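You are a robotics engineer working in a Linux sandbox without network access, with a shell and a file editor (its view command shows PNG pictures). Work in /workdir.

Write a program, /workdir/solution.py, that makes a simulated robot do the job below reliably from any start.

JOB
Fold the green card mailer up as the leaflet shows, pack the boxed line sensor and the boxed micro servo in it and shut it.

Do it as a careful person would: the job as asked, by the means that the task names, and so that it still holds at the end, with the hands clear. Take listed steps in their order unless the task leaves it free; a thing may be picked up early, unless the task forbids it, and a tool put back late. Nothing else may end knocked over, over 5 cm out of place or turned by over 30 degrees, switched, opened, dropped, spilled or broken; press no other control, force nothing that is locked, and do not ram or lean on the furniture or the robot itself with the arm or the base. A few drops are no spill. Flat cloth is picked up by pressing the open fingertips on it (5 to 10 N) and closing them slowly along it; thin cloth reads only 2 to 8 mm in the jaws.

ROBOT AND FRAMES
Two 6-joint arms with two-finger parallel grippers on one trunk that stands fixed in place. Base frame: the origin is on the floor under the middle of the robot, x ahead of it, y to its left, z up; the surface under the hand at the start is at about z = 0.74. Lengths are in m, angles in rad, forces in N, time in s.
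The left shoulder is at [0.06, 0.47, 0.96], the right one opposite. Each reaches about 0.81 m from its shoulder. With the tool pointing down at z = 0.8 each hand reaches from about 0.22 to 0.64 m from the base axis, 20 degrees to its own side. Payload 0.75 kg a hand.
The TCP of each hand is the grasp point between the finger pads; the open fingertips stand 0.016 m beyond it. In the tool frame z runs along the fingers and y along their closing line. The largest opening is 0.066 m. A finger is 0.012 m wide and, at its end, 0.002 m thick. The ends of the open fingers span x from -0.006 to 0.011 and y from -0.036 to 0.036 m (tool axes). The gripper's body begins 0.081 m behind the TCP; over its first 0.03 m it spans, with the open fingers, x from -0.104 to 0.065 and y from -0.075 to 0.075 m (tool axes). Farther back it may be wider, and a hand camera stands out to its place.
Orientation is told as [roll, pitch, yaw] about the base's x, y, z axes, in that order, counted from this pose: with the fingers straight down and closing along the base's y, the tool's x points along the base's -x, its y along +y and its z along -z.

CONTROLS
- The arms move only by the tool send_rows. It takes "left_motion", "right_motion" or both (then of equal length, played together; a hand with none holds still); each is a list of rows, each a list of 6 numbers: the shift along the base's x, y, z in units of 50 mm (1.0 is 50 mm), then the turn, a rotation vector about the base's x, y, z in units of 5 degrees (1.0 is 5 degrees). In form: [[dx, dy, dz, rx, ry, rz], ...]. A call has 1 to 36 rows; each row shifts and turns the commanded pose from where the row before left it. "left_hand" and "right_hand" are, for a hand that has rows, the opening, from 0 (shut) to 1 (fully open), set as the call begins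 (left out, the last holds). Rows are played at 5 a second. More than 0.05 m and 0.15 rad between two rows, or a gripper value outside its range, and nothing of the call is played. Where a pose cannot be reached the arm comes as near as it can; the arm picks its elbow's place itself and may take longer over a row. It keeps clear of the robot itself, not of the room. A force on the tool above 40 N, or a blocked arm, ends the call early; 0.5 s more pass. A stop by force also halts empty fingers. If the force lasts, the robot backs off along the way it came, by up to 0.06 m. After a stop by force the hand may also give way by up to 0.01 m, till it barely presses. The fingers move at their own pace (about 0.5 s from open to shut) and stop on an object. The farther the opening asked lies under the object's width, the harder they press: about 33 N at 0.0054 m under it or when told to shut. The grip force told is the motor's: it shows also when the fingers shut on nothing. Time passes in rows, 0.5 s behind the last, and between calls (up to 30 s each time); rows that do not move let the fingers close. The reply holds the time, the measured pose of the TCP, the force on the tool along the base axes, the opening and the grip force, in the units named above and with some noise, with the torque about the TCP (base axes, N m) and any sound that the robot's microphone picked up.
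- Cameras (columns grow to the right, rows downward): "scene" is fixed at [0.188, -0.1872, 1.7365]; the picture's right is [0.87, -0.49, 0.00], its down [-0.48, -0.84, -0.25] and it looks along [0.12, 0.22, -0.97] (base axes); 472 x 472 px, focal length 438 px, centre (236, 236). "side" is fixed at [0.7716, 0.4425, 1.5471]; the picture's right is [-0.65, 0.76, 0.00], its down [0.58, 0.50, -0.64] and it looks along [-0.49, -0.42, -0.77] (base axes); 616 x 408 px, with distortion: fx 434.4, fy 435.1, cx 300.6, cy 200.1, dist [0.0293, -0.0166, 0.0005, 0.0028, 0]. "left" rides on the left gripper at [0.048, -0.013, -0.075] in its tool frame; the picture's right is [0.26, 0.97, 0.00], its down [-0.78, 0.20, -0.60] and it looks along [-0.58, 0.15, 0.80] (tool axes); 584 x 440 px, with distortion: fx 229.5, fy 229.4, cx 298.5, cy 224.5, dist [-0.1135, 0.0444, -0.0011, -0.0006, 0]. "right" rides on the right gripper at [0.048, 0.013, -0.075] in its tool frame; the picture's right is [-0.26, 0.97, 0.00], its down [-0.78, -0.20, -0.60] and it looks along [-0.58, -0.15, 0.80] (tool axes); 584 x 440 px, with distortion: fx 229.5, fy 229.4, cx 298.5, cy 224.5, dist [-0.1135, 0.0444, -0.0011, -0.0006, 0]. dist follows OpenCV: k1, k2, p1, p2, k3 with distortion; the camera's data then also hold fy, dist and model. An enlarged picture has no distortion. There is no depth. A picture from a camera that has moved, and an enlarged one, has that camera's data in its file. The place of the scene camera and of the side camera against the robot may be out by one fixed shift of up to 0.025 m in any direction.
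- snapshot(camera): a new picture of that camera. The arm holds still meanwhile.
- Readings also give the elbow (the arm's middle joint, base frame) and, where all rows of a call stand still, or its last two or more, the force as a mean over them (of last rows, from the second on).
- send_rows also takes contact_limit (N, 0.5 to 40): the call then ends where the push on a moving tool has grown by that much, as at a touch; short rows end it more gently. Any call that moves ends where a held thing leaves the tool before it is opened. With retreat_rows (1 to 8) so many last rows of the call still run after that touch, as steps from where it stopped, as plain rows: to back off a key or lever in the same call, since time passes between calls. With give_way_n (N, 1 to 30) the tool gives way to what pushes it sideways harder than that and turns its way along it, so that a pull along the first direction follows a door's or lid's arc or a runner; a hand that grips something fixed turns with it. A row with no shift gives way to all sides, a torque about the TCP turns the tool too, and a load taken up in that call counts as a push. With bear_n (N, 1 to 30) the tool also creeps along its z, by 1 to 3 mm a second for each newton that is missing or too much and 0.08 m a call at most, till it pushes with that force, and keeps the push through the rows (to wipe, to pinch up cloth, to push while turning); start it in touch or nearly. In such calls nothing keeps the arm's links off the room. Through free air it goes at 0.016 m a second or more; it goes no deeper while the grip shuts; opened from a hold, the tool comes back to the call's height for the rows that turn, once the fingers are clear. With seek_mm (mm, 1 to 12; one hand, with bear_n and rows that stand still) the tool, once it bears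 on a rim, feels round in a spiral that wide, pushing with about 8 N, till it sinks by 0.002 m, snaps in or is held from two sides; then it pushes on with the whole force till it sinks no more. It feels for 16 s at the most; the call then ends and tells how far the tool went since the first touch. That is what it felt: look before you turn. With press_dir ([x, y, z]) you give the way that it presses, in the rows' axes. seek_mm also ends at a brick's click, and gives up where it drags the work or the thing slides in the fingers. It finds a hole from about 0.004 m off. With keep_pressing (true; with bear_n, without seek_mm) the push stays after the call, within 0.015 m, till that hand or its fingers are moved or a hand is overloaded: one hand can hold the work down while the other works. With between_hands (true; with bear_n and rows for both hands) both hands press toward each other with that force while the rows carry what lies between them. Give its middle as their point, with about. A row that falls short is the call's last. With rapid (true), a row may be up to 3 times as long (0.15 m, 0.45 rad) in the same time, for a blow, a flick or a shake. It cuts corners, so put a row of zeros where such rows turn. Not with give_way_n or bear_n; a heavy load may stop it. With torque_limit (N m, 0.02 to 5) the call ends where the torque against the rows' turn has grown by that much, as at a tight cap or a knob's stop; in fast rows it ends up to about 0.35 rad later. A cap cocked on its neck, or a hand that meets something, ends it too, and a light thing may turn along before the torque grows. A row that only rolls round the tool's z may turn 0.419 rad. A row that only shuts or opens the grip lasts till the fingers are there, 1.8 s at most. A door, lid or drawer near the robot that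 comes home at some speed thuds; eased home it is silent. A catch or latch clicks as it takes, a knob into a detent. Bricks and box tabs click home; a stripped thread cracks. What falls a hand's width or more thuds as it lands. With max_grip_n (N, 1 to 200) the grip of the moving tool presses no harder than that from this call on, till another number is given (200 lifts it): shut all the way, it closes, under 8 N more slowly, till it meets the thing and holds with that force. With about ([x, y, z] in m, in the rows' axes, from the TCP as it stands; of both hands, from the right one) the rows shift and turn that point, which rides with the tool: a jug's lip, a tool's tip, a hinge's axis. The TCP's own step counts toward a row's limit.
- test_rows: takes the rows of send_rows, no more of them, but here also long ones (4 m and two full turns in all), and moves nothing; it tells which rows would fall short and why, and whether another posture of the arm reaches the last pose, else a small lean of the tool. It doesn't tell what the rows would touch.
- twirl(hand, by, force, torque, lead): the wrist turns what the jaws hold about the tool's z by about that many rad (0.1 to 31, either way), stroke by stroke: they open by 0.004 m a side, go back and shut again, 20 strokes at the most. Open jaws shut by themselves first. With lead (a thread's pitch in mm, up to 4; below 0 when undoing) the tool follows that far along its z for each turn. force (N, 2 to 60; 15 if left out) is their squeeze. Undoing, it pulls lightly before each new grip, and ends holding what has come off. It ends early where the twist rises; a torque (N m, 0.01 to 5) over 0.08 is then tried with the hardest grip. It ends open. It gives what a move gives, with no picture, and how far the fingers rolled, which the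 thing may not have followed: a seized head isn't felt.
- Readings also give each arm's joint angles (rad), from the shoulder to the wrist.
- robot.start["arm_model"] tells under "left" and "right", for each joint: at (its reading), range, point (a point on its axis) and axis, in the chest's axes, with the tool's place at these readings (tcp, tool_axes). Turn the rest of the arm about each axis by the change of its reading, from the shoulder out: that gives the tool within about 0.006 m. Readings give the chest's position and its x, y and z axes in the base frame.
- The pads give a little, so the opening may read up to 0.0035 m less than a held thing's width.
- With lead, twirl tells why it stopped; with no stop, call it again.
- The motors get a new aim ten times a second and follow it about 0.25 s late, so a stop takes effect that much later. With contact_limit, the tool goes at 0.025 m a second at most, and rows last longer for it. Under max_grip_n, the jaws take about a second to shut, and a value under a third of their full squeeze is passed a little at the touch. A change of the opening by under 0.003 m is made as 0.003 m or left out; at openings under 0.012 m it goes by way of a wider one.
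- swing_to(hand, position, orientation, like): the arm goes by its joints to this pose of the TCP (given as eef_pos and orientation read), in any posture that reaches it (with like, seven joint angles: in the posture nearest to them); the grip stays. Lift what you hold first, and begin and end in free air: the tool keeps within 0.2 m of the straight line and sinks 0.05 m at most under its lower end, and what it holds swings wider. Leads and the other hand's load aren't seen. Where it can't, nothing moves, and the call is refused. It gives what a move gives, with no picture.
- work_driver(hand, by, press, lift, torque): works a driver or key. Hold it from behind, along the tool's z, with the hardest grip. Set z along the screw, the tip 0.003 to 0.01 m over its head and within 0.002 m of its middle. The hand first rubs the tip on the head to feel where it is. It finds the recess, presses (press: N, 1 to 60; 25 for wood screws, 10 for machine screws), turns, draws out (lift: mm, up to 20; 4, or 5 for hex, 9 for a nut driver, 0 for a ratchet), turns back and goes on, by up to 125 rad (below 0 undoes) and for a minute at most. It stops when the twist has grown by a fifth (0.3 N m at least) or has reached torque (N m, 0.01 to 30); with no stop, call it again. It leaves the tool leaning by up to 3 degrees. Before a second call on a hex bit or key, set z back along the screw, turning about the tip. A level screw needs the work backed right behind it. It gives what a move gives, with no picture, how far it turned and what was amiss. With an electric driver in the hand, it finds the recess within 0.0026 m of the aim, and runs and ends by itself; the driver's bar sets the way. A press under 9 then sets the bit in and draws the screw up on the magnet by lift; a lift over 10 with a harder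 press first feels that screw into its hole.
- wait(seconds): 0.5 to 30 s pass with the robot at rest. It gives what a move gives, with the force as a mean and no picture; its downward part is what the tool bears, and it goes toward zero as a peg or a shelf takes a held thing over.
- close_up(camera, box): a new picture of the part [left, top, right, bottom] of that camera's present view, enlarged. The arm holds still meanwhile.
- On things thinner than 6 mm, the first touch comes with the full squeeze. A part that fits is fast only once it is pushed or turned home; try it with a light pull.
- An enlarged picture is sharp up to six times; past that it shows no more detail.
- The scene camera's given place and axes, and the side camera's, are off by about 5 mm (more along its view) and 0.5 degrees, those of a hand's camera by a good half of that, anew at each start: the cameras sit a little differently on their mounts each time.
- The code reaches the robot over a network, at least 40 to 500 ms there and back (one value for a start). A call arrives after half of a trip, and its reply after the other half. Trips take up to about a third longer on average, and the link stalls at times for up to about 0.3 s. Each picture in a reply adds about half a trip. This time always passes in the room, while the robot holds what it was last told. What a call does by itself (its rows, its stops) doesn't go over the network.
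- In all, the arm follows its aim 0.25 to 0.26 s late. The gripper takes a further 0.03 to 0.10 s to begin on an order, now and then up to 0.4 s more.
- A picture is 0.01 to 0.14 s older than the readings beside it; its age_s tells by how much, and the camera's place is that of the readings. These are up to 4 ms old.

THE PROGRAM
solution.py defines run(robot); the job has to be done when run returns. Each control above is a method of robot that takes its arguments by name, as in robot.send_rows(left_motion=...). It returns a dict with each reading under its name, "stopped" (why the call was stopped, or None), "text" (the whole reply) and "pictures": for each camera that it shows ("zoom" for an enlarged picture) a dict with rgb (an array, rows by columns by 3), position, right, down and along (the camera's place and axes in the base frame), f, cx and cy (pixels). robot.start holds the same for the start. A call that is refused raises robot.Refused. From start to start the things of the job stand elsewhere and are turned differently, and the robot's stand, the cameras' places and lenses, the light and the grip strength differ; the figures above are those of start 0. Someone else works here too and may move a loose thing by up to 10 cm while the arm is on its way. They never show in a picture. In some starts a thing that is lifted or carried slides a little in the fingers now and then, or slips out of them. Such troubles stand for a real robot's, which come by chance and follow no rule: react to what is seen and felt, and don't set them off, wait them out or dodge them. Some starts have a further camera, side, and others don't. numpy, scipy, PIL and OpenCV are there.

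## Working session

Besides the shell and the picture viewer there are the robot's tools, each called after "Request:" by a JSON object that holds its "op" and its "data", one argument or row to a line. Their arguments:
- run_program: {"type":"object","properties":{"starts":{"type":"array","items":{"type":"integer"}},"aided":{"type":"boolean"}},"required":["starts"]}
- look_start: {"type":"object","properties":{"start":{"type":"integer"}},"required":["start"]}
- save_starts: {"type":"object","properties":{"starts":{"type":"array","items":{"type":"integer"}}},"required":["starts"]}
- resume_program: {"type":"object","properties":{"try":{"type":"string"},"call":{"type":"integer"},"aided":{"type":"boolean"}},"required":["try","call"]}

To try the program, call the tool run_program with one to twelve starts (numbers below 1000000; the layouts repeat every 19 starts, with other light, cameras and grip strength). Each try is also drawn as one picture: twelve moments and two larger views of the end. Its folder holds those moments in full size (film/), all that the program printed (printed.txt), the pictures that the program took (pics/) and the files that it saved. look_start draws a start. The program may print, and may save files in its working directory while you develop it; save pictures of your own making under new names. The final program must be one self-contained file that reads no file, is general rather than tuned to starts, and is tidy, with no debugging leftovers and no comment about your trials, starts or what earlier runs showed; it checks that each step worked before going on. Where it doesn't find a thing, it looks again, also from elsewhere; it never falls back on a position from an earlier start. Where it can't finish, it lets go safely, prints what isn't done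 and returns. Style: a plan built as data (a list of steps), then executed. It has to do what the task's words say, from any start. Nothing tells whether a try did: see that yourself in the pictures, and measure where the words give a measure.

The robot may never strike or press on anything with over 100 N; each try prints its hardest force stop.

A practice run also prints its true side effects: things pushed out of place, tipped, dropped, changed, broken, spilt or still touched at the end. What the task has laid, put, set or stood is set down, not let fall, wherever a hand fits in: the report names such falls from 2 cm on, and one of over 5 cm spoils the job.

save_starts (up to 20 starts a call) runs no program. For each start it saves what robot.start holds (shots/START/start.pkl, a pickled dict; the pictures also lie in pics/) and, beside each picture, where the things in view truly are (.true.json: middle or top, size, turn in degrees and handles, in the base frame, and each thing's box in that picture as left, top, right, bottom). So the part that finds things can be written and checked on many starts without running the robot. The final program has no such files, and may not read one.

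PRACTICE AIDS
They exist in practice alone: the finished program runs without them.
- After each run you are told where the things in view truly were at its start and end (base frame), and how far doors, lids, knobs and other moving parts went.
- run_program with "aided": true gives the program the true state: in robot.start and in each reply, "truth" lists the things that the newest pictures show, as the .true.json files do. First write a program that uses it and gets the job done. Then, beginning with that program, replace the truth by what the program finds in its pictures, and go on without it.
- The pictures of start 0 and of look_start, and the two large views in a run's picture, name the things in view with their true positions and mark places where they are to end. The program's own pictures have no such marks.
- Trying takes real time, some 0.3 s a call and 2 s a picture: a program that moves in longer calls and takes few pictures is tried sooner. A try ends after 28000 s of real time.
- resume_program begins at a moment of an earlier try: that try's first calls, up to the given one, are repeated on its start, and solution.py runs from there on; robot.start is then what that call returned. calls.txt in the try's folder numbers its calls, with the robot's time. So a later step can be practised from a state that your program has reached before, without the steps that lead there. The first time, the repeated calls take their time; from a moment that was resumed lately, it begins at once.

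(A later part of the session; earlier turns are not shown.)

```bash
cd /workdir/f; cat g_moves.py
```

```text
# ---------------------------------------------------------------------------------------------------- manoeuvres

FRONT_HINGE, BACK_HINGE = np.array([-54, 0, HALF_CARD]), np.array([54.1, 0, HALF_CARD])
SIDE_HINGE, WALL_HEIGHT, LID_LENGTH = np.array([0, 93.3, HALF_CARD]), 59, 104.4
ON_FLAP = leaning(0, -33, 180)
ON_FLOOR = leaning(-14, -17, 270)
INTO_TRAY = leaning(-14, 0, 270)


def pad(point, axes, finger, gap, push=(0, 0, 0)):
    """The waypoint that puts the tip of one finger (+1 or -1 along the tool's y) at the point."""
    return Waypoint(np.array(point, float) - finger * gap / 2 * axes[:, 1], axes, push)


def on_arc(hinge, flat, angle, radius, behind=0.0, raised=Z):
    """A point just behind a panel that has turned from the direction flat towards raised, and its direction."""
    c, s = cos_sin(angle)
    return hinge + radius * (c * flat + s * raised) + behind * (s * flat - c * raised), c * flat + s * raised


def sweep(waypoint_at, start, end, count=4):
    return [waypoint_at(*values) for values in np.linspace(start, end, count + 1)[1:]]


def pin(u, v, axes, force):
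    """Set the fingertips on flat card, then press."""
    return [((u, v, 5), axes), ((u, v, 5), axes, (0, 0, -force))]


def raise_wing(site):
    """Roll a wing up by friction on one finger pad, to get a handle on the blank."""
    hinge, length, force = np.array([177, 81.85, HALF_CARD]), 50.45, (10, 12, 8)[site.attempt % 3]
    axes, on_lid, start = leaning(0, 14, 90), leaning(-25, -22, 90), max(site.bend('wing'), 0)
    edge, outward = on_arc(hinge, V, start, length, 1.5 if start < 8 else 5)

    def beside(out, up, push=(0, 0, 0)):
        return pad(edge + out * V + up * Z, axes, 1, FULL_GAP, push)

    def rolled(angle, squeeze, dip=0):
        point, direction = on_arc(hinge, V, angle, length - 0.6 * dip, 1.2 if start < 8 else 4)
        return pad(point, leaning(-dip, 14, 90), 1, FULL_GAP, -squeeze * direction)

    site.approach([beside(3, 87)], [((174, -45, 80), on_lid)], FULL_GAP, 0)
    site.move(100, [beside(3, 15)], [((174, -45, 18), on_lid)], trim=True, rest=1)
    site.move(100, [beside(3, 7)], [((174, -45, 10), on_lid)], trim=True, rest=1)
    site.move(30, [beside(3, 0, -4 * Z * (start < 8))], pin(174, -45, on_lid, 24), rest=1)
    braced = ((174, -45, 5), on_lid, (0, force / 2, -24))
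    site.move(20, [beside(0, 0, -force * outward - 2 * Z)], [braced], rest=1)
    lift = [rolled(angle, force) for angle in range(10, 51, 10) if angle > start]
    site.move(40, lift + [rolled(62, 7, 3), rolled(75, 4, 6), rolled(90, 2, 8), rolled(104, 0.5, 10)],
              [braced] * len(lift) + pin(174, -45, on_lid, 20)[1:], rest=1)
    site.move(100, [pad((177, 100, 60), axes, 1, FULL_GAP), pad((177, 130, 70), axes, 1, FULL_GAP), ((150, 180, 110), axes)],
              [((174, -45, 8), on_lid), ((174, -45, 50), on_lid), ((150, -90, 90), on_lid)])


def on_wing(front, back, wing, slew=0, depth=28):
    """The hand on the wing, with the blank turned up about the front crease and the lid about the back crease."""
    point, axes = on_panel('left wing', {'back': back, 'left wing': wing}, (180, 81.85 + depth, 0),
                           turn(Z, -slew) @ frame(-V, Z))
    tilt = turn(V, -front)
    return Waypoint(FRONT_HINGE + tilt @ (point - FRONT_HINGE), tilt @ axes)


def cranking(hinge, front, back, wing, slew, pull, drive):
    tip, axes, _ = on_wing(front, back, wing, slew)
    outward = unit((tip - hinge) * (1, 0, 1))
    return Waypoint(tip, axes, pull * outward + drive * np.cross(outward, V))


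def crease_walls(site):
    """With the wing as a handle, crank the blank about the front crease and then about the back crease."""
    wing, on_front, on_base = min(44, site.bend('wing')), leaning(0, -40, 180), leaning(-28, -14, 180)
    front, back = partial(cranking, FRONT_HINGE), partial(cranking, BACK_HINGE, 0)
    far = on_wing(0, 0, wing, 0, 90)
    site.approach([far._replace(tip=far.tip + 20 * Z)], [((-76, -60, 110), on_front), ((-76, 0, 45), on_front)], 27, 0)
    site.move(150, [on_wing(0, 0, wing, 0, 66)], [((-76, 0, 14), on_front)], trim=True, rest=1)
    site.move(60, [on_wing(0, 0, wing)], pin(-76, 0, on_front, 22), rest=1)
    site.move(100, [on_wing(0, 0, wing)], gap=0, rest=3)
    if not 0.5 < site.arm.gap < 5:
        raise Setback('the wing is not between the fingers')
    site.move(100, sweep(front, (0, 0, wing, 0, 0, 0), (25, 12, 25, 0, 2, 1)))
    site.move(150, sweep(front, (25, 12, 25, 0, 2, 1), (70, 10, 15, 0, 3, 1)), rest=2)
    site.move(150, sweep(front, (70, 10, 15, 0, 3, 1), (30, 8, 25, 0, 0, 0)))
    site.move(100, [on_wing(30, 8, 25)] * 2 + sweep(on_wing, (30, 8, 25), (0, 8, 30), 3),
              [((-76, 0, 8), on_front), ((-76, -15, 50), on_front), ((-50, -30, 60), leaning(-8, -8, 180)),
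               ((-18, -40, 50), on_base), ((-18, -40, 14), on_base)], rest=1)
    site.move(50, hold=pin(-18, -40, on_base, 24), rest=1)
    site.move(100, sweep(back, (8, 30, 0, 0, 0), (28, 25, 4, 3, 1.5), 2) + sweep(back, (28, 25, 4, 3, 1.5), (55, 18, 10, 3, 1), 3))
    site.move(100, sweep(back, (55, 18, 10, 3, 1), (110, 10, 24, 2, 1.2), 5), rest=1)
    site.move(100, sweep(back, (110, 10, 24, 2, 1.2), (110, -20, 24, 2, 1.2), 3), rest=1)  # straightens the wing again
    site.rig.wait(3)
    site.move(120, sweep(back, (110, -20, 24, 2, 1.2), (95, 3, 20, 1, 0.5), 2) + sweep(back, (95, 3, 20, 1, 0.5), (60, 3, 15, 0, 0)))
    site.move(100, [on_wing(0, 60, 3, 15)], gap=33, rest=2)
    site.move(150, [on_wing(0, 60, 3, 15, 80), on_wing(0, 60, 3, 15, 120)],
              [((-18, -40, 10), on_base), ((-25, -70, 70), on_base)])


def behind_lid(angle, radius, v, rise, lean, twist):
    """Shut fingers that reach in from the side and lie against the outside of the back wall or the lid."""
    up = on_arc(0, U, angle - twist, 0)[1]
    out = np.cross(V, up)
    (c, s), (c2, s2) = cos_sin(rise), cos_sin(lean)
    return Waypoint(on_arc(BACK_HINGE + v * V, U, angle, radius, 3)[0], frame(-(c2 * (c * V + s * up) + s2 * out), -out))


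def set_back_wall(site):
    """Push the back wall far past upright and hold it there, so that it springs back to upright."""
    start = np.clip(site.bend('back') - 7, 40, 72)
    pressing = behind_lid(140, 52, 45, 50, 15, 50).axes

    def on_wall(angle, radius, force=0):
        return Waypoint(on_arc(BACK_HINGE + 45 * V, U, angle, radius, 3.5)[0], pressing, force * np.array([-0.3, 0, -1]))

    site.approach([behind_lid(start, 125, 215, 28, 8, 0)], [((0, -190, 60), ON_FLAP)], 0, FULL_GAP)
    site.move(150, [behind_lid(start, 112, 165, 28, 8, 0)], [((0, -182, 14), ON_FLAP)], trim=True, rest=1)
    site.move(100, [behind_lid(start, 105, 110, 30, 8, 0), behind_lid(start, 105, 65, 30, 8, 0)], pin(0, -182, ON_FLAP, 16), rest=1)
    site.move(100, sweep(behind_lid, (start, 105, 65, 30, 8, 0), (105, 110, 50, 35, 20, 15), 5)
              + sweep(behind_lid, (105, 110, 50, 35, 20, 15), (128, 105, 45, 45, 15, 35), 3), rest=1)
    site.move(80, [on_wall(131, 80), on_wall(135, 52, 2)], rest=1)
    site.move(40, [on_wall(142, 52, 6), on_wall(152, 52, 14)], rest=2)
    site.rig.wait(12)
    site.move(100, [on_wall(138, 52, 2), on_wall(128, 75), behind_lid(112, 105, 50, 38, 20, 20)]
              + sweep(behind_lid, (112, 105, 50, 38, 20, 20), (76, 105, 55, 25, 12, 0), 3))
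    site.move(150, [behind_lid(76, 105, 170, 25, 12, 0), behind_lid(76, 115, 215, 25, 12, 0)],
              [((0, -182, 8), ON_FLAP), ((0, -190, 60), ON_FLAP)])


def set_front_wall(site):
    """The same for the front wall, with the pad of one finger."""
    gap, v, upright, start = 50, -25, leaning(0, 12, 0), site.bend('front')
    before = np.array([-62 - WALL_HEIGHT * cos_sin(start)[0], v, 12 if start < 50 else 30])

    def on_wall(angle, du, down=0, inward=0, radius=50):
        point = on_arc(FRONT_HINGE + v * V, -U, angle, radius, 1.5)[0]
        return pad(point, leaning(du, 16, 0), -1, gap, (inward, 0, -down))

    site.approach([((-50, 150, 130), leaning(0, 20, 0)), pad(before * (1, 1, 0) + (0, 30, 95), upright, -1, gap)],
                  [((0, -190, 60), ON_FLAP)], gap, FULL_GAP)
    site.move(100, [pad(before + 45 * Z, upright, -1, gap)], [((0, -182, 14), ON_FLAP)], trim=True, rest=1)
    site.move(100, [pad(before + 20 * Z, upright, -1, gap), pad(before, upright, -1, gap)], pin(0, -182, ON_FLAP, 18), rest=1)
    rising = [before + 9 * U, (-95, v, 26), (-78, v, 42)] if start < 50 else []
    site.move(50, [pad(point, upright, -1, gap) for point in rising] + [on_wall(90, -8, 0, 2.5)])
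    site.move(50, [on_wall(110, -12, 1, 2.5), on_wall(130, -16, 2.5, 2), on_wall(142, -20, 6, 2), on_wall(152, -20, 14, 4)], rest=2)
    site.rig.wait(12)
    site.move(100, sweep(on_wall, (150, -20), (80, -8)) + [on_wall(82, -8, radius=90), ((-60, 40, 120), leaning(-8, 16, 0))],
              pin(0, -182, ON_FLAP, 18)[1:] * 4 + [((0, -182, 8), ON_FLAP), ((0, -190, 60), ON_FLAP)])


def set_ear(end, site):
    """Bend an ear far inwards with the slanted fingertips, low down so that its wall stays upright."""
    name, sign, on_floor = f'left {end} ear', 1 if end == 'back' else -1, INTO_TRAY
    angles = (-62, -25, 10, 45, 75, 100, 125, 150)
    leans = (-10, -12, -18, -25, -31, -31, -31, -31) if end == 'back' else (-4, -9, -12, -10, -6, -2, 2, 4)

    def on_ear(angle, force=0.0):
        axes = leaning(np.interp(angle, angles, leans), np.interp(angle, (-25, 45), (54, 48)) if end == 'back' else 48, 30)
        wall = np.interp(angle, (75, 150), (88, 84))
        point, panel = on_panel(name, {end: wall, name: angle}, (sign * 67, 127.9, 0))
        behind = -panel[:, 2]
        margin = HALF_CARD + 4.85 * abs(behind @ axes[:, 0]) + 1.3 * abs(behind @ axes[:, 1])
        return Waypoint(point + margin * behind, axes, -force * behind)

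    start = np.clip(site.bend(f'{end} ear') - 30, -62, 50)
    first = on_ear(start)
    outside = first.tip + (17 * sign, 50, 8)
    site.approach([(outside + (0, 25, 50), first.axes)],
                  [((-30, -170, 130), leaning(-10, -10, 240)), ((-12, -35, 90), on_floor)], 0, 50)
    site.move(120, [(outside, first.axes)], [((-2, -35, 14), on_floor)], trim=True, rest=1)
    site.move(60, [first], pin(-2, -35, on_floor, 20))
    site.move(60, [on_ear(angle, 0.7) for angle in angles if angle > start + 10], rest=1)
    site.make_up(on_ear(150, 0.7))
    site.rig.wait(10)
    last = on_ear(98)
    site.move(80, [on_ear(120), last, (last.tip + 35 * V, last.axes)])
    site.move(150, [((0, 150, 40), leaning(-10, 48, 30)), ((-10, 190, 80), leaning(-10, 48, 30))],
              [((-2, -35, 8), on_floor), ((-12, -45, 95), on_floor)])


def nudge_wall(end, site):
    """Push a wall that has sunk back a little upright again."""
    on_floor = INTO_TRAY
    axes, outside, inside = ((leaning(28, 50, 30), (108, 80, 85), (57, 80, 85)) if end == 'back' else
                             (leaning(-10, 48, 30), (-95, 70, 45), (-56, 70, 45)))
    aside = (np.array(outside) + (0, 100, 15), leaning(0, 50, 30))
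    site.approach([aside], [((-30, -170, 130), leaning(-10, -10, 240)), ((-12, -35, 90), on_floor)], 0, 50)
    site.move(120, [(outside, axes)], [((-2, -35, 14), on_floor)], trim=True, rest=1)
    site.move(60, [(outside, axes), (inside, axes)], pin(-2, -35, on_floor, 15), rest=2)
    site.move(150, [(outside, axes), aside], [((-2, -35, 8), on_floor), ((-12, -45, 95), on_floor)])


def raise_side(site):
    """Get a fingertip under a side flap, lift it upright, and break the crease at the top of the outer wall."""
    edge, force, axes, steep = 216.9, (6, 8, 5)[site.attempt % 3], leaning(0, 14, 270), leaning(-12, 24, 270)

    def at(v, z, push=(0, 0, 0)):
        return pad((0, v, z), axes, -1, FULL_GAP, push)

    def braced(side_push, down=22):
        return [((0, -33, 5), ON_FLOOR, (0, side_push, -down))]

    def under(angle, radius, inward, drive, du=0, dv=14, gap=FULL_GAP):
        point, direction = on_arc(SIDE_HINGE, V, angle, radius, 1.5)
        return pad(point, leaning(du, dv, 270), -1, gap, drive * np.cross(U, direction) - inward * direction)

    def above_top(angle, drive):
        point, direction = on_arc(SIDE_HINGE + WALL_HEIGHT * Z, V, 90 + angle, 29, 1.5)
        return pad(point, steep, -1, 50, drive * np.cross(U, direction))

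    site.approach([((-10, 210, 150), leaning(-5, 10, 280)), at(edge + 3, 57)],
                  [((-20, -170, 170), leaning(-10, -10, 260)), ((-14, -33, 95), ON_FLOOR)], FULL_GAP, 0)
    site.move(100, [at(edge + 3, 15)], [((0, -33, 18), ON_FLOOR)], trim=True, rest=1)
    site.move(100, [at(edge + 3, 7)], [((0, -33, 10), ON_FLOOR)], trim=True, rest=1)
    site.move(30, [at(edge + 3, 0, (0, 0, -4))], pin(0, -33, ON_FLOOR, 22), rest=1)
    site.move(20, [at(edge, 0, (0, -force, -2))], braced(force / 2), rest=1)
    site.move(20, [at(edge - 1.5, 15, (0, -force, 0))], rest=4)
    site.move(40, [at(edge + 6, 15), at(edge + 5, 5), at(edge + 3, 0, (0, 0, -3))], braced(0), rest=1)
    site.move(20, [at(edge - 2, 0, (0, -2.5, -1))], rest=1)
    site.move(40, [under(5, 121, 2.5, 1), under(15, 120, 2.5, 1.3), under(25, 119, 2, 1.3), under(35, 118, 1, 1)], rest=1)
    site.move(100, [under(50, 112, 0, 0.5, -4), under(65, 104, 0, 0.5, -8, 16), under(80, 95, 0, 1, -12, 20, 60),
                    under(90, 90, 0, 1.5, -12, 24, 50)], gap=50, rest=1)
    site.move(40, [above_top(10, 3), above_top(25, 5)], braced(3), rest=1)
    site.move(40, [above_top(40, 4), above_top(55, 3)], braced(1), rest=1)
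    site.move(120, [above_top(20, 0), under(80, 105, 0, 0, -12, 20, 50), under(62, 135, 0, 0, -12, 18, 50),
                    pad((-3, 165, 140), leaning(-14, 18, 270), 1, 48)], braced(0, 16))
    site.move(150, [((-20, 230, 170), leaning(-8, 10, 290))],
              [((0, -33, 8), ON_FLOOR), ((-14, -40, 100), ON_FLOOR), ((-25, -110, 160), ON_FLOOR)])


def roll_side(site):
    """Roll the inner wall over the ears with one finger, then squeeze the double wall between both."""
    axes = INTO_TRAY

    def inner_finger(v, z, dv, gap=48):
        return pad((-3, v, z), leaning(-14, dv, 270), 1, gap)

    site.approach([((-10, 230, 170), leaning(-8, 12, 280)), inner_finger(182, 130, 18)],
                  [((-20, -170, 170), leaning(-10, -10, 260)), ((-14, -33, 95), ON_FLOOR)], 48, 0)
    site.move(150, [inner_finger(182, 88, 19)], [((0, -33, 14), ON_FLOOR)], trim=True, rest=1)
    site.move(50, hold=pin(0, -33, ON_FLOOR, 16))
    site.move(70, [inner_finger(143, 90, 22), inner_finger(108, 96, 20), inner_finger(77, 90, 16)], rest=1)
    site.move(50, [inner_finger(60, 80, 12), inner_finger(52, 64, 6)], rest=1)
    site.move(120, hold=[((0, -33, 8), ON_FLOOR), ((-12, -42, 80), ON_FLOOR), ((-15, -90, 130), ON_FLOOR)])
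    site.move(50, [inner_finger(52, 46, 2)], rest=1)
    site.move(50, [inner_finger(58, 28, 0, 38)], gap=38, rest=1)
    site.move(40, [((-3, 82, 26), axes, (0, 0, -1)), ((-3, 83, 10), axes, (0, 0, -3))], gap=27, rest=2)
    for _ in range(3):
        site.move(50, [((-3, 88, 9), axes, (0, 0, -1))], gap=0, rest=5)
        if site.arm.gap < 12:
            break
        site.move(50, [((-3, 84, 8), axes, (0, 0, -3))], gap=24, rest=2)
    else:
        site.move(50, [((-3, 80, 14), axes)], gap=FULL_GAP, rest=3)
    site.move(50, [((-3, 90, 12), axes)] if site.arm.gap < 12 else [((-3, 84, 30), axes)], gap=max(30, site.arm.gap), rest=2)
    site.move(100, [((-18, 90, 90), axes), ((-20, 150, 140), axes)])


def seat_tabs(site):
    """Press on top of the double wall until its two tabs click into the base."""
    axes, u, heard = leaning(-14, 6, 0), (0, -28, 24)[site.attempt % 3], site.rig.clicks
    site.approach([((u - 12, 110, 110), axes)], gap=0)
    site.move(100, [((u - 2, 86, 72), axes)], trim=True, rest=1)
    site.move(30, [((u, 86, 62), axes), ((u, 86, 62), axes, (0, 0, -18))], rest=2)
    site.move(100, [((u, 86, 66), axes), ((u - 15, 110, 120), axes)])
    site.job.clicks[site.hand] += site.rig.clicks - heard


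def grasp_axes(hand, pose):
    """Closing across the part, whichever way round is easier on the wrist."""
    def strain(axes):
        joints = joints_for(hand, np.r_[pose[:2], 90], axes)
        return np.inf if joints is None else abs(joints[5] + 0.9)

    return min((turn(Z, pose[2] + half) @ INTO_TRAY for half in (0, 180)), key=strain)


def pick_up(job, part):
    """Find a part, look at it again from close by, and grip it. Returns the hand and the part's pose."""
    rig, pose = job.rig, job.locate(part)
    hand = 'left' if pose[1] > 0 else 'right'
    for _ in range(3):
        axes = grasp_axes(hand, pose)
        rig.move({hand: [(np.r_[pose[:2], 75] + 62 * axes[:, 0], axes)]}, 220, {hand: FULL_GAP}, rest=1, by_joints=True)
        guess, pose = pose, find_part(rig.look(hand), part, pose, 110)
        if pose is None:
            raise Setback(f'the {part.name} is no longer there')
        if np.linalg.norm((pose - guess)[:2]) < 15:
            break
    job.parts[part], axes = pose, grasp_axes(hand, pose)
    rig.move({hand: [(np.r_[pose[:2], 45], axes), (np.r_[pose[:2], 30], axes)]}, 120, trim=True, rest=1)
    rig.move({hand: [(np.r_[pose[:2], 6], axes)]}, 50, rest=1)
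    rig.move({hand: [(np.r_[pose[:2], 6], axes)]}, 50, {hand: 0}, rest=5, max_grip_n=25)
    if abs(rig.arms[hand].gap - part.size[1] + 1) > 3.5:
        raise Setback(f'the {part.name} is not between the fingers')
    return hand, pose


def put_down(rig, hand, part, point, axes):
    rig.move({hand: [(point + 8 * Z, axes, -Z)]}, 60, rest=2, carrying=True)
    rig.move({hand: [(point + 9 * Z, axes)]}, 60, {hand: part.size[1] + 10}, rest=2, max_grip_n=200)
    rig.move({hand: [(point + 45 * Z, axes)]}, 120)


def set_aside(part, site):
    """Carry a part, just above the bench, out of the way of the flaps and the hands."""
    hand, pose = pick_up(site.job, part)
    axes, place = site.rig.arms[hand].pose()[1], np.array([np.clip(pose[0], 370, 400), 375 * SIGN[hand], 0])
    site.rig.move({hand: [(np.r_[pose[:2], 15], axes), (place + 15 * Z, axes)]}, 100, carrying=True)
    put_down(site.rig, hand, part, place - 3 * Z, axes)
    site.job.locate(part)


def pack(part, site):
    """Lay a part in its half of the tray, lengthwise from front to back."""
    job, rig = site.job, site.rig
    hand, pose = pick_up(job, part)
    site, v, axes = Site(job, hand, 0), part.berth * SIGN[hand], INTO_TRAY
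    gripped = rig.arms[hand].pose()[1]
    rig.move({hand: [(np.r_[pose[:2], 95], gripped)]}, 120, carrying=True)
    site.move(150, [((-15, 160, 100), axes), ((-10, v, 100), axes), ((0, v, 80), axes)], trim=True, rest=1, carrying=True)
    site.move(60, [((4, v, 40), axes)], carrying=True)
    berth = site.place(((5, v, 0), axes))
    put_down(rig, hand, part, berth.tip, berth.axes)
    site.move(150, [((-12, v, 100), axes), ((-30, 160, 140), axes)])


def set_wing(site):
    """Push a wing of the upright lid round with one finger, then squeeze it against the lid between both."""
    job, gap, on_floor = site.job, 60, leaning(-14, -14, 270)
    lane = SIGN[site.hand] * job.lane() + 4
    start, drive = site.bend('wing'), 3 if site.bend('wing') < 20 else 1

    def side_on(slew):
        return turn(Z, slew) @ leaning(0, 54, 0)

    def on_wing_at(angle, slew, force=0.0, u=58, radius=39):
        point, direction = on_arc(np.array([u, 81.85, 112]), V, angle, radius, 1.5, -U)
        return pad(point, side_on(slew), -1, gap, force * np.cross(Z, direction))

    site.approach([((60, 230, 150), side_on(0)), ((110, 210, 125), side_on(0))],
                  [((-40, -190, 150), leaning(-10, -10, 240)), ((-24, lane, 100), on_floor)], gap, 0)
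    site.move(120, [pad((100, 165, 112), side_on(0), -1, gap)], [((-2, lane, 28), on_floor)], trim=True, rest=1)
    site.move(50, [on_wing_at(-25, -8, 0, 68)], pin(-2, lane, on_floor, 20))
    site.move(40, [on_wing_at(0, -6, 0.5), on_wing_at(25, 0, drive, 52)], rest=int(start < 20))
    site.move(60, [on_wing_at(50, 0, 1, 52), on_wing_at(75, 0, 1, 54), on_wing_at(100, -4, 1), on_wing_at(132, -10, 1, 60, 40)], rest=1)
    corner = np.array([55, 49, 112])
    site.move(50, [(corner + (4, 2, 0), side_on(-10))], gap=40, rest=1)
    site.move(50, [(corner, side_on(-10))], gap=23, rest=2)
    site.rig.wait(10)
    site.move(80, [(corner, side_on(-10))], gap=50, rest=1)
    site.move(80, [(corner + (-10, 75, 10), side_on(-10))])
    site.move(150, [((20, 160, 130), side_on(-10)), ((-10, 200, 140), side_on(-10))],
              [((-2, lane, 8), on_floor), ((-26, lane, 95), on_floor), ((-60, -60, 120), on_floor)])


LID_HINGE = on_arc(BACK_HINGE, U, 85, WALL_HEIGHT)[0]
ON_LEDGE = leaning(8, -42, 90)
TO_LEDGE = [((-30, -220, 150), leaning(0, -30, 150)), ((0, -125, 100), ON_LEDGE)]
OFF_LEDGE = [((0, -92, 64), ON_LEDGE), ((0, -130, 110), ON_LEDGE)]


def over_lid(tip_forward):
    return turn(V, -tip_forward) @ leaning(0, np.interp(tip_forward, (0, 30), (24, 6)), 0)


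def hold_ledge(site, work):
    """Pin the tray by the top of its far side wall, clear of the lid's way."""
    site.move(100, work, [((0, -99, 72), ON_LEDGE)], trim=True, rest=1)
    site.move(20, hold=[((0, -93, 65), ON_LEDGE), ((0, -91, 63), ON_LEDGE), ((0, -91, 60), ON_LEDGE, (0, 1, -18))], rest=2)


def crease_tuck(site):
    """Take the tuck flap in the fork of the fingers from above and turn it forwards."""
    crease = on_arc(LID_HINGE, -U, 98, LID_LENGTH)[0]
    edge = on_panel('tuck', site.job.fold, (271, 0, 0))[0]

    def fork(angle, radius=12):
        return Waypoint(on_arc(crease, Z, max(angle - 8, 0), radius, 0, -U)[0], over_lid(angle))

    site.approach([((-20, 170, 250), over_lid(15)), (edge + (0, 10, 40), over_lid(0))], TO_LEDGE, 60, 9)
    hold_ledge(site, [(edge + 14 * Z, over_lid(0))])
    site.move(80, [fork(0)])
    site.move(50, [fork(0), fork(12), fork(40)], gap=7, rest=1)
    site.move(80, [fork(65), fork(88)], rest=3)
    site.move(100, [fork(65), fork(40)])
    site.move(100, [fork(40, 70)], gap=24, rest=1)
    site.move(150, [fork(40, 85), ((-20, 150, 240), over_lid(20))], OFF_LEDGE)


def shut_lid(site):
    """Grip the corner of lid and tuck flap, swing it down so that the flap goes in behind the front wall, and press."""
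    gap, wide, bent = 40, 62, 116

    def on_tuck(angle, radius, force=0.0, lid=0):
        axes = over_lid(0)
        point, panel = on_panel('tuck', {'back': 85, 'lid': lid, 'tuck': angle}, (217.4 + radius, 0, -HALF_CARD))
        return pad(point - 2 * np.cross(V, axes[:, 1]), axes, -1, wide, force * panel[:, 2])

    def on_corner(ajar, tip_forward, push):
        axes, (corner, along_lid) = over_lid(tip_forward), on_arc(LID_HINGE, -U, ajar, LID_LENGTH)
        along_tuck, across = on_arc(0, -U, ajar - bent, 0)[1], axes[:, 1]
        out_of_lid, out_of_tuck = np.cross(V, along_lid), np.cross(V, along_tuck)
        reach = gap * across - HALF_CARD * (out_of_lid - out_of_tuck)
        down_lid = np.linalg.solve(np.column_stack([-along_lid, -along_tuck])[[0, 2]], reach[[0, 2]])[0]
        return pad(corner - down_lid * along_lid + HALF_CARD * out_of_lid - 2 * np.cross(V, across), axes, 1, gap, push)

    def on_lid(ajar, radius, tip_forward, force):
        point, along_lid = on_arc(LID_HINGE, -U, ajar, radius, -3.5)
        return pad(point, over_lid(tip_forward), 1, gap, -force * np.cross(V, along_lid))

    start = site.bend('tuck')
    site.approach([((-20, 170, 250), over_lid(15)), ((45, 10, 255), over_lid(10))], TO_LEDGE, wide, 9)
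    hold_ledge(site, [on_tuck(start - 25, 52)])
    site.move(50, [on_tuck(start, 42), on_tuck(65, 42, 1.5, 3), on_tuck(90, 42, 2, 5), on_tuck(106, 42, 2, 5)], rest=1)
    site.move(50, [on_corner(86, 0, (0, 0, -2))], gap=gap, rest=1)
    site.move(50, [on_corner(70, 0, (-1, 0, -3)), on_corner(55, 6, (-0.5, 0, -3.5)), on_corner(40, 20, (0, 0, -3)),
                   on_corner(30, 29, (0.5, 0, -3)), on_corner(20, 36, (0.5, 0, -3))], rest=1)
    site.move(50, [on_corner(14, 38, (0.5, 0, -3))], rest=1)
    site.move(50, [on_lid(12, 80, 10, 2)], rest=1)
    site.move(50, [on_lid(6, 84, 3, 2.5), on_lid(0, 86, 0, 6)], rest=1)
    site.rig.wait(12)
    site.move(80, [((-50, 0, 70), over_lid(0)), ((-50, 40, 130), over_lid(0))], rest=2)
    site.move(100, hold=OFF_LEDGE)


def drag_blank(job, goal):
    """Slide the blank with the fingertips of both hands pressed on panels that lie flat."""
    spots = [(0, 182)]
    if max(job.fold['back'], job.fold['left wing']) < 15:
        spots += [(40, 135), (85, 110), (165, 70)]
    stages = np.linspace(job.pose, goal, 5)

    def track(hand, spot):
        return np.array([turn(Z, pose[2]) @ (spot[0], SIGN[hand] * spot[1], 5) + (*pose[:2], 0) for pose in stages])

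    def comfort(pair):
        left, right = (track(hand, spot) for hand, spot in zip(HANDS, pair))
        x = np.r_[left[:, 0], right[:, 0]]
        return min(x.min() - 270, 540 - x.max(), (left - right)[:, 1].min() - 190, 50) + 0.1 * (pair[0][1] + pair[1][1])

    pair = max(((a, b) for a in spots for b in spots), key=comfort)
    paths = {}
    for hand, spot in zip(HANDS, pair):
        points, axes = track(hand, spot), mirrored((Z, leaning(-6, 25, 0)), hand).axes
        push = 2.4 * unit(points[-1] - points[0] + 1e-6) - 6 * Z
        paths[hand] = [Waypoint(point, turn(Z, pose[2] - stages[2][2]) @ axes, push) for point, pose in zip(points, stages)]

    def at(stage, height, push=0 * Z):
        return {hand: [(path[stage].tip + height * Z, path[stage].axes, push)] for hand, path in paths.items()}

    job.rig.move(at(0, 75), 200, dict.fromkeys(HANDS, 0), by_joints=True)
    job.glance()
    job.rig.move(at(0, 9), 100, trim=True, rest=1)
    job.rig.move(at(0, 0), 50)
    job.rig.move(at(0, 0, -6 * Z), 50)
    job.rig.move({hand: path[1:] for hand, path in paths.items()}, 50, rest=2)
    job.pose = np.array(goal, float)
    job.rig.move(at(-1, 3), 50)
    job.rig.move(at(-1, 75), 120)


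def carry_tray(job, goal):
    """Slide the tray by its front wall."""
    site, axes = Site(job, 'left' if job.pose[1] > 0 else 'right', 0), leaning(-6, 14, 0)
    point = on_arc(FRONT_HINGE + 22 * V, -U, job.fold['front'], 25)[0]
    site.approach([((-60, 150, 170), axes), (point + (-8, 18, 75), axes)], gap=30)
    site.move(100, [(point + (-4, 10, 45), axes)], trim=True, rest=1)
    site.move(80, [(point, axes)])
    site.move(80, [(point, axes)], gap=0, rest=3)
    stages = np.linspace(job.pose, goal, 4)[1:]
    for job.pose in stages:
        site.move(80, [(point + Z, axes)])
    site.move(80, [(point, axes)], gap=30, rest=2)
    site.move(120, [(point + (-8, 18, 75), axes), ((-60, 150, 170), axes)])
```

```bash
cd /workdir/f; cat h_plan.py dev.py dry.py
```

```text
# ---------------------------------------------------------------------------------------------------- the plan

Step = namedtuple('Step', 'name hand action done stand result tries', defaults=[None, {}, 3])
Stand = namedtuple('Stand', 'nearest farthest aside askew')
NEAR = Stand(328, 362, 14, 5)
AHEAD = Stand(388, 412, 20, 6)
TRAY = Stand(365, 420, 40, 10)


def bent(crease, least):
    return lambda job: job.fold[crease] >= least


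def either(*conditions):
    return lambda job: any(condition(job) for condition in conditions)


def every(*conditions):
    return lambda job: all(condition(job) for condition in conditions)


def locked(side):
    return lambda job: side_rolled(job.fold, side)


def raised(side):
    return either(locked(side), every(bent(f'{side} outer', 28), bent(f'{side} top', 10)))


def out_of_the_way(part):
    return either(lambda job: part in job.packed or abs(job.parts[part][1]) > 315, every(*map(raised, HANDS)))


def seated(side):
    return lambda job: job.clicks[side] >= 2 or job.tries[f"click the {side} wall's tabs home"] >= 3


EARS = [(side, end) for side in HANDS for end in ('back', 'front')]
EARS_BEGUN = either(*[bent(f'{side} {end} ear', 45) for side, end in EARS], *map(locked, HANDS))
SHUT = bent('lid', 84)
PLAN = [
    *[Step(f'set the {part.name} aside', 'left', partial(set_aside, part), out_of_the_way(part), tries=4)
      for part in (SENSOR, SERVO)],
    Step('raise a wing', 'left', raise_wing, either(bent('left wing', 37), bent('back', 35)), NEAR,
         {'left wing': 45}, 6),
    Step('crease the front and back walls', 'left', crease_walls, bent('back', 35), NEAR,
         {'front': 25, 'back': 54, 'left wing': 5}),
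    Step('stand the back wall up', 'left', set_back_wall, either(bent('back', 82), bent('front', 60)), Stand(325, 400, 20, 6),
         {'back': 90, 'left back ear': -30, 'right back ear': -30}),
    Step('stand the front wall up', 'left', set_front_wall, either(bent('front', 82), EARS_BEGUN), AHEAD,
         {'front': 90, 'left front ear': -20, 'right front ear': -20}),
    *[Step(f'turn the {side} {end} ear in', side, partial(set_ear, end), either(bent(f'{side} {end} ear', 79), raised(side)),
           TRAY, {f'{side} {end} ear': 90}) for side, end in EARS],
    *[Step(f'straighten the {end} wall', 'left', partial(nudge_wall, end),
           either(bent(end, 81), *map(raised, HANDS), lambda job, end=end: job.tries[f'straighten the {end} wall']),
           TRAY, {end: 86}) for end in ('front', 'back')],
    *[Step(f'raise the {side} side wall', side, raise_side, raised(side), TRAY,
           {f'{side} outer': 45, f'{side} top': 22, f'{side} inner': 3}, 4) for side in HANDS],
    *[Step(f'roll the {side} side wall over', side, roll_side, locked(side), TRAY,
           {f'{side} outer': 90, f'{side} top': 78, f'{side} inner': 101}) for side in HANDS],
    *[Step(f"click the {side} wall's tabs home", side, seat_tabs, seated(side), TRAY) for side in HANDS],
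    *[Step(f'pack the {part.name}', 'left', partial(pack, part), lambda job, part=part: part in job.packed, TRAY, tries=5)
      for part in (SERVO, SENSOR)],
    *[Step(f'turn the {side} wing in', side, set_wing, either(bent(f'{side} wing', 82), SHUT), TRAY, {f'{side} wing': 89})
      for side in HANDS],
    Step('crease the tuck flap', 'left', crease_tuck, either(bent('tuck', 28), SHUT), TRAY, {'tuck': 40}),
    Step('shut the lid', 'left', shut_lid, SHUT, TRAY, {'lid': 90, 'tuck': 88}),
]


def square_up(job, stand):
    """Bring the mailer to where both arms can do the next step. Tells whether it had to be moved."""
    x, y, yaw = job.pose
    if stand.nearest <= x <= stand.farthest and abs(y) <= stand.aside and abs(yaw) <= stand.askew:
        return False
    job.tries['square the mailer up'] += 1
    if job.tries['square the mailer up'] > 16:
        raise GiveUp('the mailer does not stay where it is put')
    margin = 7 if stand is NEAR else (stand.farthest - stand.nearest) / 2
    goal = np.array([np.clip(x, stand.nearest + margin, stand.farthest - margin), 0, 0])
    (carry_tray if job.fold['front'] > 70 else drag_blank)(job, goal)
    return True


def execute(job, plan):
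    """Carry out the first step that is not done, look at the result, and so on."""
    while step := next((step for step in plan if not step.done(job)), None):
        expected = {}
        try:
            if not (step.stand and square_up(job, step.stand)):
                attempt = job.tries[step.name]
                if attempt >= step.tries:
                    raise GiveUp(f'could not {step.name}')
                job.tries[step.name] += 1
                expected = step.result
                step.action(Site(job, step.hand, attempt))
        except Setback as reason:
            print(f'Setback while trying to {step.name}: {reason}')
            job.withdraw()
        job.survey(expected)
        job.check_contents()


def run(robot):
    job = Job(robot)
    try:
        job.calibrate()
        for part in (SENSOR, SERVO):
            job.locate(part)
        job.survey()
        execute(job, PLAN)
        print('The mailer is folded, packed and shut.')
    except (GiveUp, Setback, robot.Refused) as reason:
        print(f'Stopping: {reason}.')
        print('Not done:', '; '.join(step.name for step in PLAN if not step.done(job)))
        try:
            job.withdraw()
            job.to_lookout()
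        except (Setback, robot.Refused):
            print('The hands could not be drawn back fully.')


# ======== development wrapper (not part of the final program)
import pickle, glob, sys, json, time as _time
SHORT={'front':'F','back':'B','lid':'lid','tuck':'tk'}
for _s in HANDS:
    for _a,_b in(('outer','o'),('top','t'),('inner','i'),('front ear','fe'),('back ear','be'),('wing','w')): SHORT[f'{_s} {_a}']=_s[0].upper()+_b
TRUE={'fold':{},'pose':None,'parts':{}}
def _truth(r):
    for t in r.get('truth',[]):
        n=t['name'].replace('green card mailer','').strip()
        if 'now' in t: TRUE['fold'][n.replace(' wall top',' top').replace(' wall','').replace('lid wing','wing').replace(' flap','')]=t['now']
        elif n=='': TRUE['pose']=np.array([t['centre'][0]*1e3,t['centre'][1]*1e3,(t['yaw']+270)%360-180]); TRUE['tilt']=t['tilt']
        elif 'boxed' in n: TRUE['parts'][n]=np.array([t['centre'][0]*1e3,t['centre'][1]*1e3,t['yaw'],t['centre'][2]*1e3-740])
def _f(v,n=0): return '['+' '.join(f'{x:.{n}f}' for x in np.ravel(v))+']'
def _fold(f): return ' '.join(f'{SHORT[k]}{f[k]:.0f}' for k in CREASES if k in f and abs(f[k])>2.5)
def log(*a):
    with open('log.txt','a') as f: print(*a,file=f)
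class Spy:
    def __init__(s,r): s.r=r; s.start=r.start; s.Refused=r.Refused; s.t=r.start['time_s']; _truth(r.start); s.pics=[]; s.text=''
    def __getattr__(s,n):
        def call(**k):
            r=getattr(s.r,n)(**k); _truth(r); s.t=r.get('time_s',s.t)
            if n=='close_up': s.pics=s.pics[-2:]+[r['pictures']['zoom']['rgb']]
            else: s.text+=' '.join(l for l in r['text'].split('\n') if not l.startswith(('stops so','time_s','left_','right_','left joints','right joints','chest','taken')))[:150]; s.last=r
            return r
        return call
def _wrap(cls,name,after):
    old=getattr(cls,name)
    def new(s,*a,**k):
        try: r=old(s,*a,**k)
        except Exception as e: after(s,a,k,e); raise
        after(s,a,k,r); return r
    setattr(cls,name,new)
def _moved(rig,a,k,r):
    fr=sys._getframe(2)
    while fr.f_code.co_name in('move','approach','new','make_up'): fr=fr.f_back
    o=f'  {rig.robot.t:.0f} {fr.f_code.co_name}:{fr.f_lineno}'
    for h in a[0] if isinstance(a[0],dict) else []:
        arm=rig.arms[h]; tip=arm.pose()[0]; e=tip-tip_pose(h,arm.target())[0]
        if JOB.pose is not None: tip=np.r_[JOB.to_mailer_frame(tip)[:2],tip[2]]
        o+=f" {h[0]}{_f(tip)}e{_f(e)}F{_f(rig.robot.last[h+'_wrist_force'])}g{arm.gap:.0f}"
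    if TRUE['pose'] is not None: o+=f" M{_f(TRUE['pose'])}{'/%d'%TRUE['tilt'] if TRUE['tilt'] else ''} "+_fold({k:v for k,v in TRUE['fold'].items() if abs(v-LASTF.get(k,0))>2.5})
    log(o,rig.robot.text); rig.robot.text=''
LASTF={}
def _surveyed(job,a,k,r):
    sp=job.rig.robot; o=f"{sp.t:.1f} SURVEY {_f(job.pose,1)} q{getattr(job,'quality',0):.2f} {_fold(job.fold)}"
    if TRUE['pose'] is not None:
        o+=f" | dpose{_f(job.pose-TRUE['pose'],1)} "+' '.join(f'{SHORT[k]}:{v:.0f}/{job.fold[k]:.0f}' for k,v in TRUE['fold'].items() if abs(v-job.fold[k])>4)
    log(o); LASTF.clear(); LASTF.update(TRUE['fold'])
    pickle.dump({'views':[(tuple(v.camera),cv2.imencode('.png',p)[1]) for v,p in zip(job.views,sp.pics)],'true':TRUE,'before':BEFORE,'expected':a[0] if a else {},'pose':job.pose,'fold':job.fold},open(f'survey_{sp.t:06.1f}.pkl','wb'))
    BEFORE.update(pose=job.pose.copy(),fold=dict(job.fold))
    if isinstance(r,Exception) and not HYBRID: return
    if HYBRID and TRUE['pose'] is not None:
        job.fold.update({k:v for k,v in TRUE['fold'].items() if abs(v-job.fold[k])>4})
def _save(job,a,k,r):
    sp=job.rig.robot
    d={k:v for k,v in job.__dict__.items() if k not in('rig','views','parts','packed')}
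    pickle.dump({'job':d,'parts':{p.name:v for p,v in job.parts.items()},'packed':[p.name for p in job.packed],'scene':tuple(job.rig.scene),'arms':{h:a.__dict__ for h,a in job.rig.arms.items()},'true':TRUE,'shapes':job.rig.shapes,'lenses':{k:tuple(v) for k,v in job.rig.lenses.items()},'mounts':job.rig.mounts},open(f'state_{sp.t:06.1f}.pkl','wb'))
    if job.packed: log('   packed',{p.name[6:]:_f(job.to_mailer_frame(job.parts[p])) for p in job.packed})
BEFORE={}
_wrap(Rig,'move',_moved); _wrap(Rig,'wait',_moved); _wrap(Job,'survey',_surveyed); _wrap(Job,'check_contents',_save)
_wrap(Job,'calibrate',lambda j,a,k,r:log('CAL',_f(j.pose,1),TRUE['pose'],*[_f(x.errors*([1e3]*6+[1]*3+[1e3]*3)) for x in j.rig.arms.values()],r or ''))
_wrap(Job,'sight_with',lambda j,a,k,r:r or log('   no sight',a))
_wrap(Job,'locate',lambda j,a,k,r:log('LOCATE',a[0].name,r if isinstance(r,Exception) else _f(r),TRUE['parts'].get(a[0].name)))
_Site=Site.__init__
def _site(s,job,hand,attempt):
    _Site(s,job,hand,attempt); st=sys._getframe(1).f_locals.get('step')
    if st:
        log('STEP',st.name,attempt)
        if STOP and STOP in st.name: raise SystemExit
Site.__init__=_site
_print=print
def print(*a,**k):
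    _print(*a,**k)
    if not k: log('PRINT',*a)
_run=run; _Job=Job.__init__
def run(robot):
    global JOB
    sp=Spy(robot)
    def init(s,r):
        global JOB
        JOB=s
        if sp.t<1: return _Job(s,r)
        fs=[f for f in glob.glob(f'/workdir/runs/{RESUME}/state_*.pkl') if abs(float(f[-10:-4])-sp.t)<4]; d=pickle.load(open(fs[0],'rb'))
        s.rig=Rig.__new__(Rig); s.rig.robot=r; s.rig.scene=Camera(*d['scene']); s.rig.shapes=d['shapes']; s.rig.lenses={k:Camera(*v) for k,v in d['lenses'].items()}; s.rig.mounts=d['mounts']; s.rig.clicks=0; s.rig.arms={}
        for h in HANDS: s.rig.arms[h]=Arm.__new__(Arm); s.rig.arms[h].__dict__.update(d['arms'][h])
        s.__dict__.update(d['job']); P={p.name:p for p in(SERVO,SENSOR)}; s.parts={P[k]:v for k,v in d['parts'].items()}; s.packed={P[k] for k in d['packed']}; TRUE.update(d['true']); s.views=[]
        s.calibrate=lambda:None; loc=s.locate; n=[0]
        def locate(p):
            n[0]+=1
            if n[0]>2: return loc(p)
        s.locate=locate; sv=s.survey
        def survey(*a):
            sv(*a)
            if not a: s.check_contents()
        s.survey=survey
    Job.__init__=init
    try: _run(sp)
    except SystemExit: pass
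    print('t',sp.t,{k:v for k,v in JOB.tries.items() if v>1})
"""Kinematic dry run of the plan: python3 f/dry.py [x y yaw]"""
import sys,pickle,os
for f in('a_base','b_model','c_vision','d_motion','e_job','g_moves','h_plan'): exec(compile(open(f'/workdir/f/{f}.py').read(),f,'exec'))
from scipy.spatial import cKDTree
BOX={'rail':((-20,25),(-65,65),(-111,-81)),'body':((-28,28),(-25,25),(-260,-111)),'d405':((-104,-20),(-22,22),(-130,-81)),'pod':((25,65),(-28,28),(-100,-72))}
def boxpts(x,y,z,n=4): return np.array([(a,b,c) for a in np.linspace(*x,n) for b in np.linspace(*y,n+2) for c in np.linspace(*z,3)])
BODY=np.vstack([boxpts(*b) for b in BOX.values()])
def grip_pts(g): return np.vstack([BODY]+[[(x,s*(g/2+y),15.6-d) for x in(-1.3-min(d*.38,24),8.45+min(d*.38,24)) for y in(d*.115,1.3+min(d*.34,38))] for s in(1,-1) for d in(0,10,25,45,70,97)])
G=np.array([(a,b,0) for a in np.arange(-114,280,6.) for b in np.arange(-222,222,6.)]); own=panel_at(G); PO=np.r_[own[own>=0],RIM.owner]; PL=np.vstack([G[own>=0],RIM.point])
def card_gap(h,q,g,X):
    t,R=tip_pose(h,q); X=(X-t)@R+TCP_TO_TIP; out={}
    for k,b in BOX.items():
        b=np.array(b); d=np.linalg.norm(np.maximum(0,np.maximum(b[:,0]-X,X-b[:,1])),axis=1); out[h[0]+k+'-'+NAMES[PO[d.argmin()]]]=d.min()
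    dd=15.6-X[:,2]; y=np.abs(X[:,1])-g/2; d=np.maximum(np.maximum(np.abs(X[:,0]-3.6)-4.9-np.minimum(.38*dd,24),np.maximum(-dd,dd-100)),np.maximum(.115*dd-y,y-1.3-np.minimum(.34*dd,38)))
    out[h[0]+'finger-'+NAMES[PO[d.argmin()]]]=d.min(); return out
class R:
    class Refused(Exception): pass
    start=pickle.load(open('/workdir/shots/7/start.pkl','rb'))
LOG=[]; T=[0]; GAP=dict(WIDE_OPEN)
def play(s,targets,count,carrying,options):
    fr=sys._getframe(1)
    while fr.f_code.co_name in('move','approach','make_up'): fr=fr.f_back
    for h in HANDS: GAP[h]=options.get(h+'_hand',GAP[h]/66.6)*66.6
    LOG.append((f'{fr.f_code.co_name}:{fr.f_lineno}',[{h:(targets[h][i] if h in targets else s.arms[h].target())[:6] for h in HANDS} for i in range(count)],dict(GAP),job.pose.copy())); T[0]+=count*.2+.7
    for h in targets:
        a=s.arms[h]; a.aim=targets[h][-1]; a.joints=a.aim[:6]; t,a.axes=tip_pose(h,a.joints); a.tcp=t-a.axes@TCP_TO_TIP; a.gap=max(GAP[h],1.7)
        if fr.f_code.co_name=='pick_up' and GAP[h]==0: a.gap=fr.f_locals['part'].size[1]-1
Rig.play=play; Rig.wait=lambda s,t:T.__setitem__(0,T[0]+t); Job.glance=lambda s:None; Rig.look=lambda *a:None
def find_part(view,part,c,span,**k): return job.parts[part]
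def report(before,after):
    for k,(tag,qs,g,pose) in enumerate(LOG):
        w={'table':999,'plate':999,'hands':999,'q4':9,'lim':9}; gaps={}; fold=before if k<2 else after if k>=len(LOG)-2 else None
        if fold: X=carried(fold_up(fold),PO,PL)@turn(Z,pose[2]).T+(*pose[:2],0)
        for q in qs:
            P={}
            for h in HANDS:
                t,A=tip_pose(h,q[h]); P[h]=t+(grip_pts(g[h])-TCP_TO_TIP)@A.T
                w['table']=min(w['table'],P[h][:288,2].min()); w['plate']=min(w['plate'],np.maximum(P[h][:,0]-177,P[h][:,2]-93).min()); w['q4']=min(w['q4'],q[h][4])
                w['lim']=min(w['lim'],(q[h]-[-3,-1.815,0.45,-3.05,-1.83,-3.05]).min(),([3,1.22,3.107,3.05,2.2,3.05]-q[h]).min())
                if fold:
                    for a,v in card_gap(h,q[h],g[h],X).items(): gaps[a]=min(gaps.get(a,99),v)
            w['hands']=min(w['hands'],cKDTree(P['left']).query(P['right'])[0].min())
        bad=[f'{a}={v:.2f}' for a,v in w.items() if v<{'table':12,'plate':35,'hands':20,'q4':.22,'lim':.1}[a]]+[f'{a}={v:.0f}' for a,v in gaps.items() if v<(6 if 'finger' in a else 12)]
        if bad: print('   ',tag,*bad)
    LOG.clear()
def survey(s,expected=None):
    before=dict(s.fold); s.fold={**s.fold,**(expected or {})}; s.to_lookout(); report(before,s.fold); T[0]+=3
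    if CUR[0].startswith('pack'): p=SERVO if 'servo' in CUR[0] else SENSOR; s.packed.add(p); s.parts[p]=np.r_[s.to_work_frame((5,p.berth,0))[:2],0]
    if 'aside' in CUR[0]: p=SERVO if 'servo' in CUR[0] else SENSOR; s.parts[p][1]=375*np.sign(s.parts[p][1])
    for h in HANDS: s.clicks[h]+=2*(h in CUR[0] and 'click' in CUR[0])
    if 'front wall up' in CUR[0] and len(sys.argv)>6: s.pose=np.array(sys.argv[4:7],float)
    CUR[0]=''
Job.survey=survey; Job.check_contents=lambda s:None; CUR=['']; old=Site.__init__
def init(s,*a):
    old(s,*a); st=sys._getframe(1).f_locals.get('step')
    if st: CUR[0]=st.name; print(round(T[0]),st.name) if os.environ.get('V') else None
Site.__init__=init
job=Job(R); job.pose=np.array(sys.argv[1:4] or (345,60,20),float); job.parts={SENSOR:np.array([400,-221,-89.]),SERVO:np.array([341,273,-60.])}
job.to_lookout()
for wp in SIGHTING_POSES+[OTHER_LOOKOUT]+PART_LOOKOUTS+[LOOKOUT]: job.rig.move(both(wp),220,by_joints=True)
job.survey(); execute(job,PLAN); print('sim time',round(T[0]))
```

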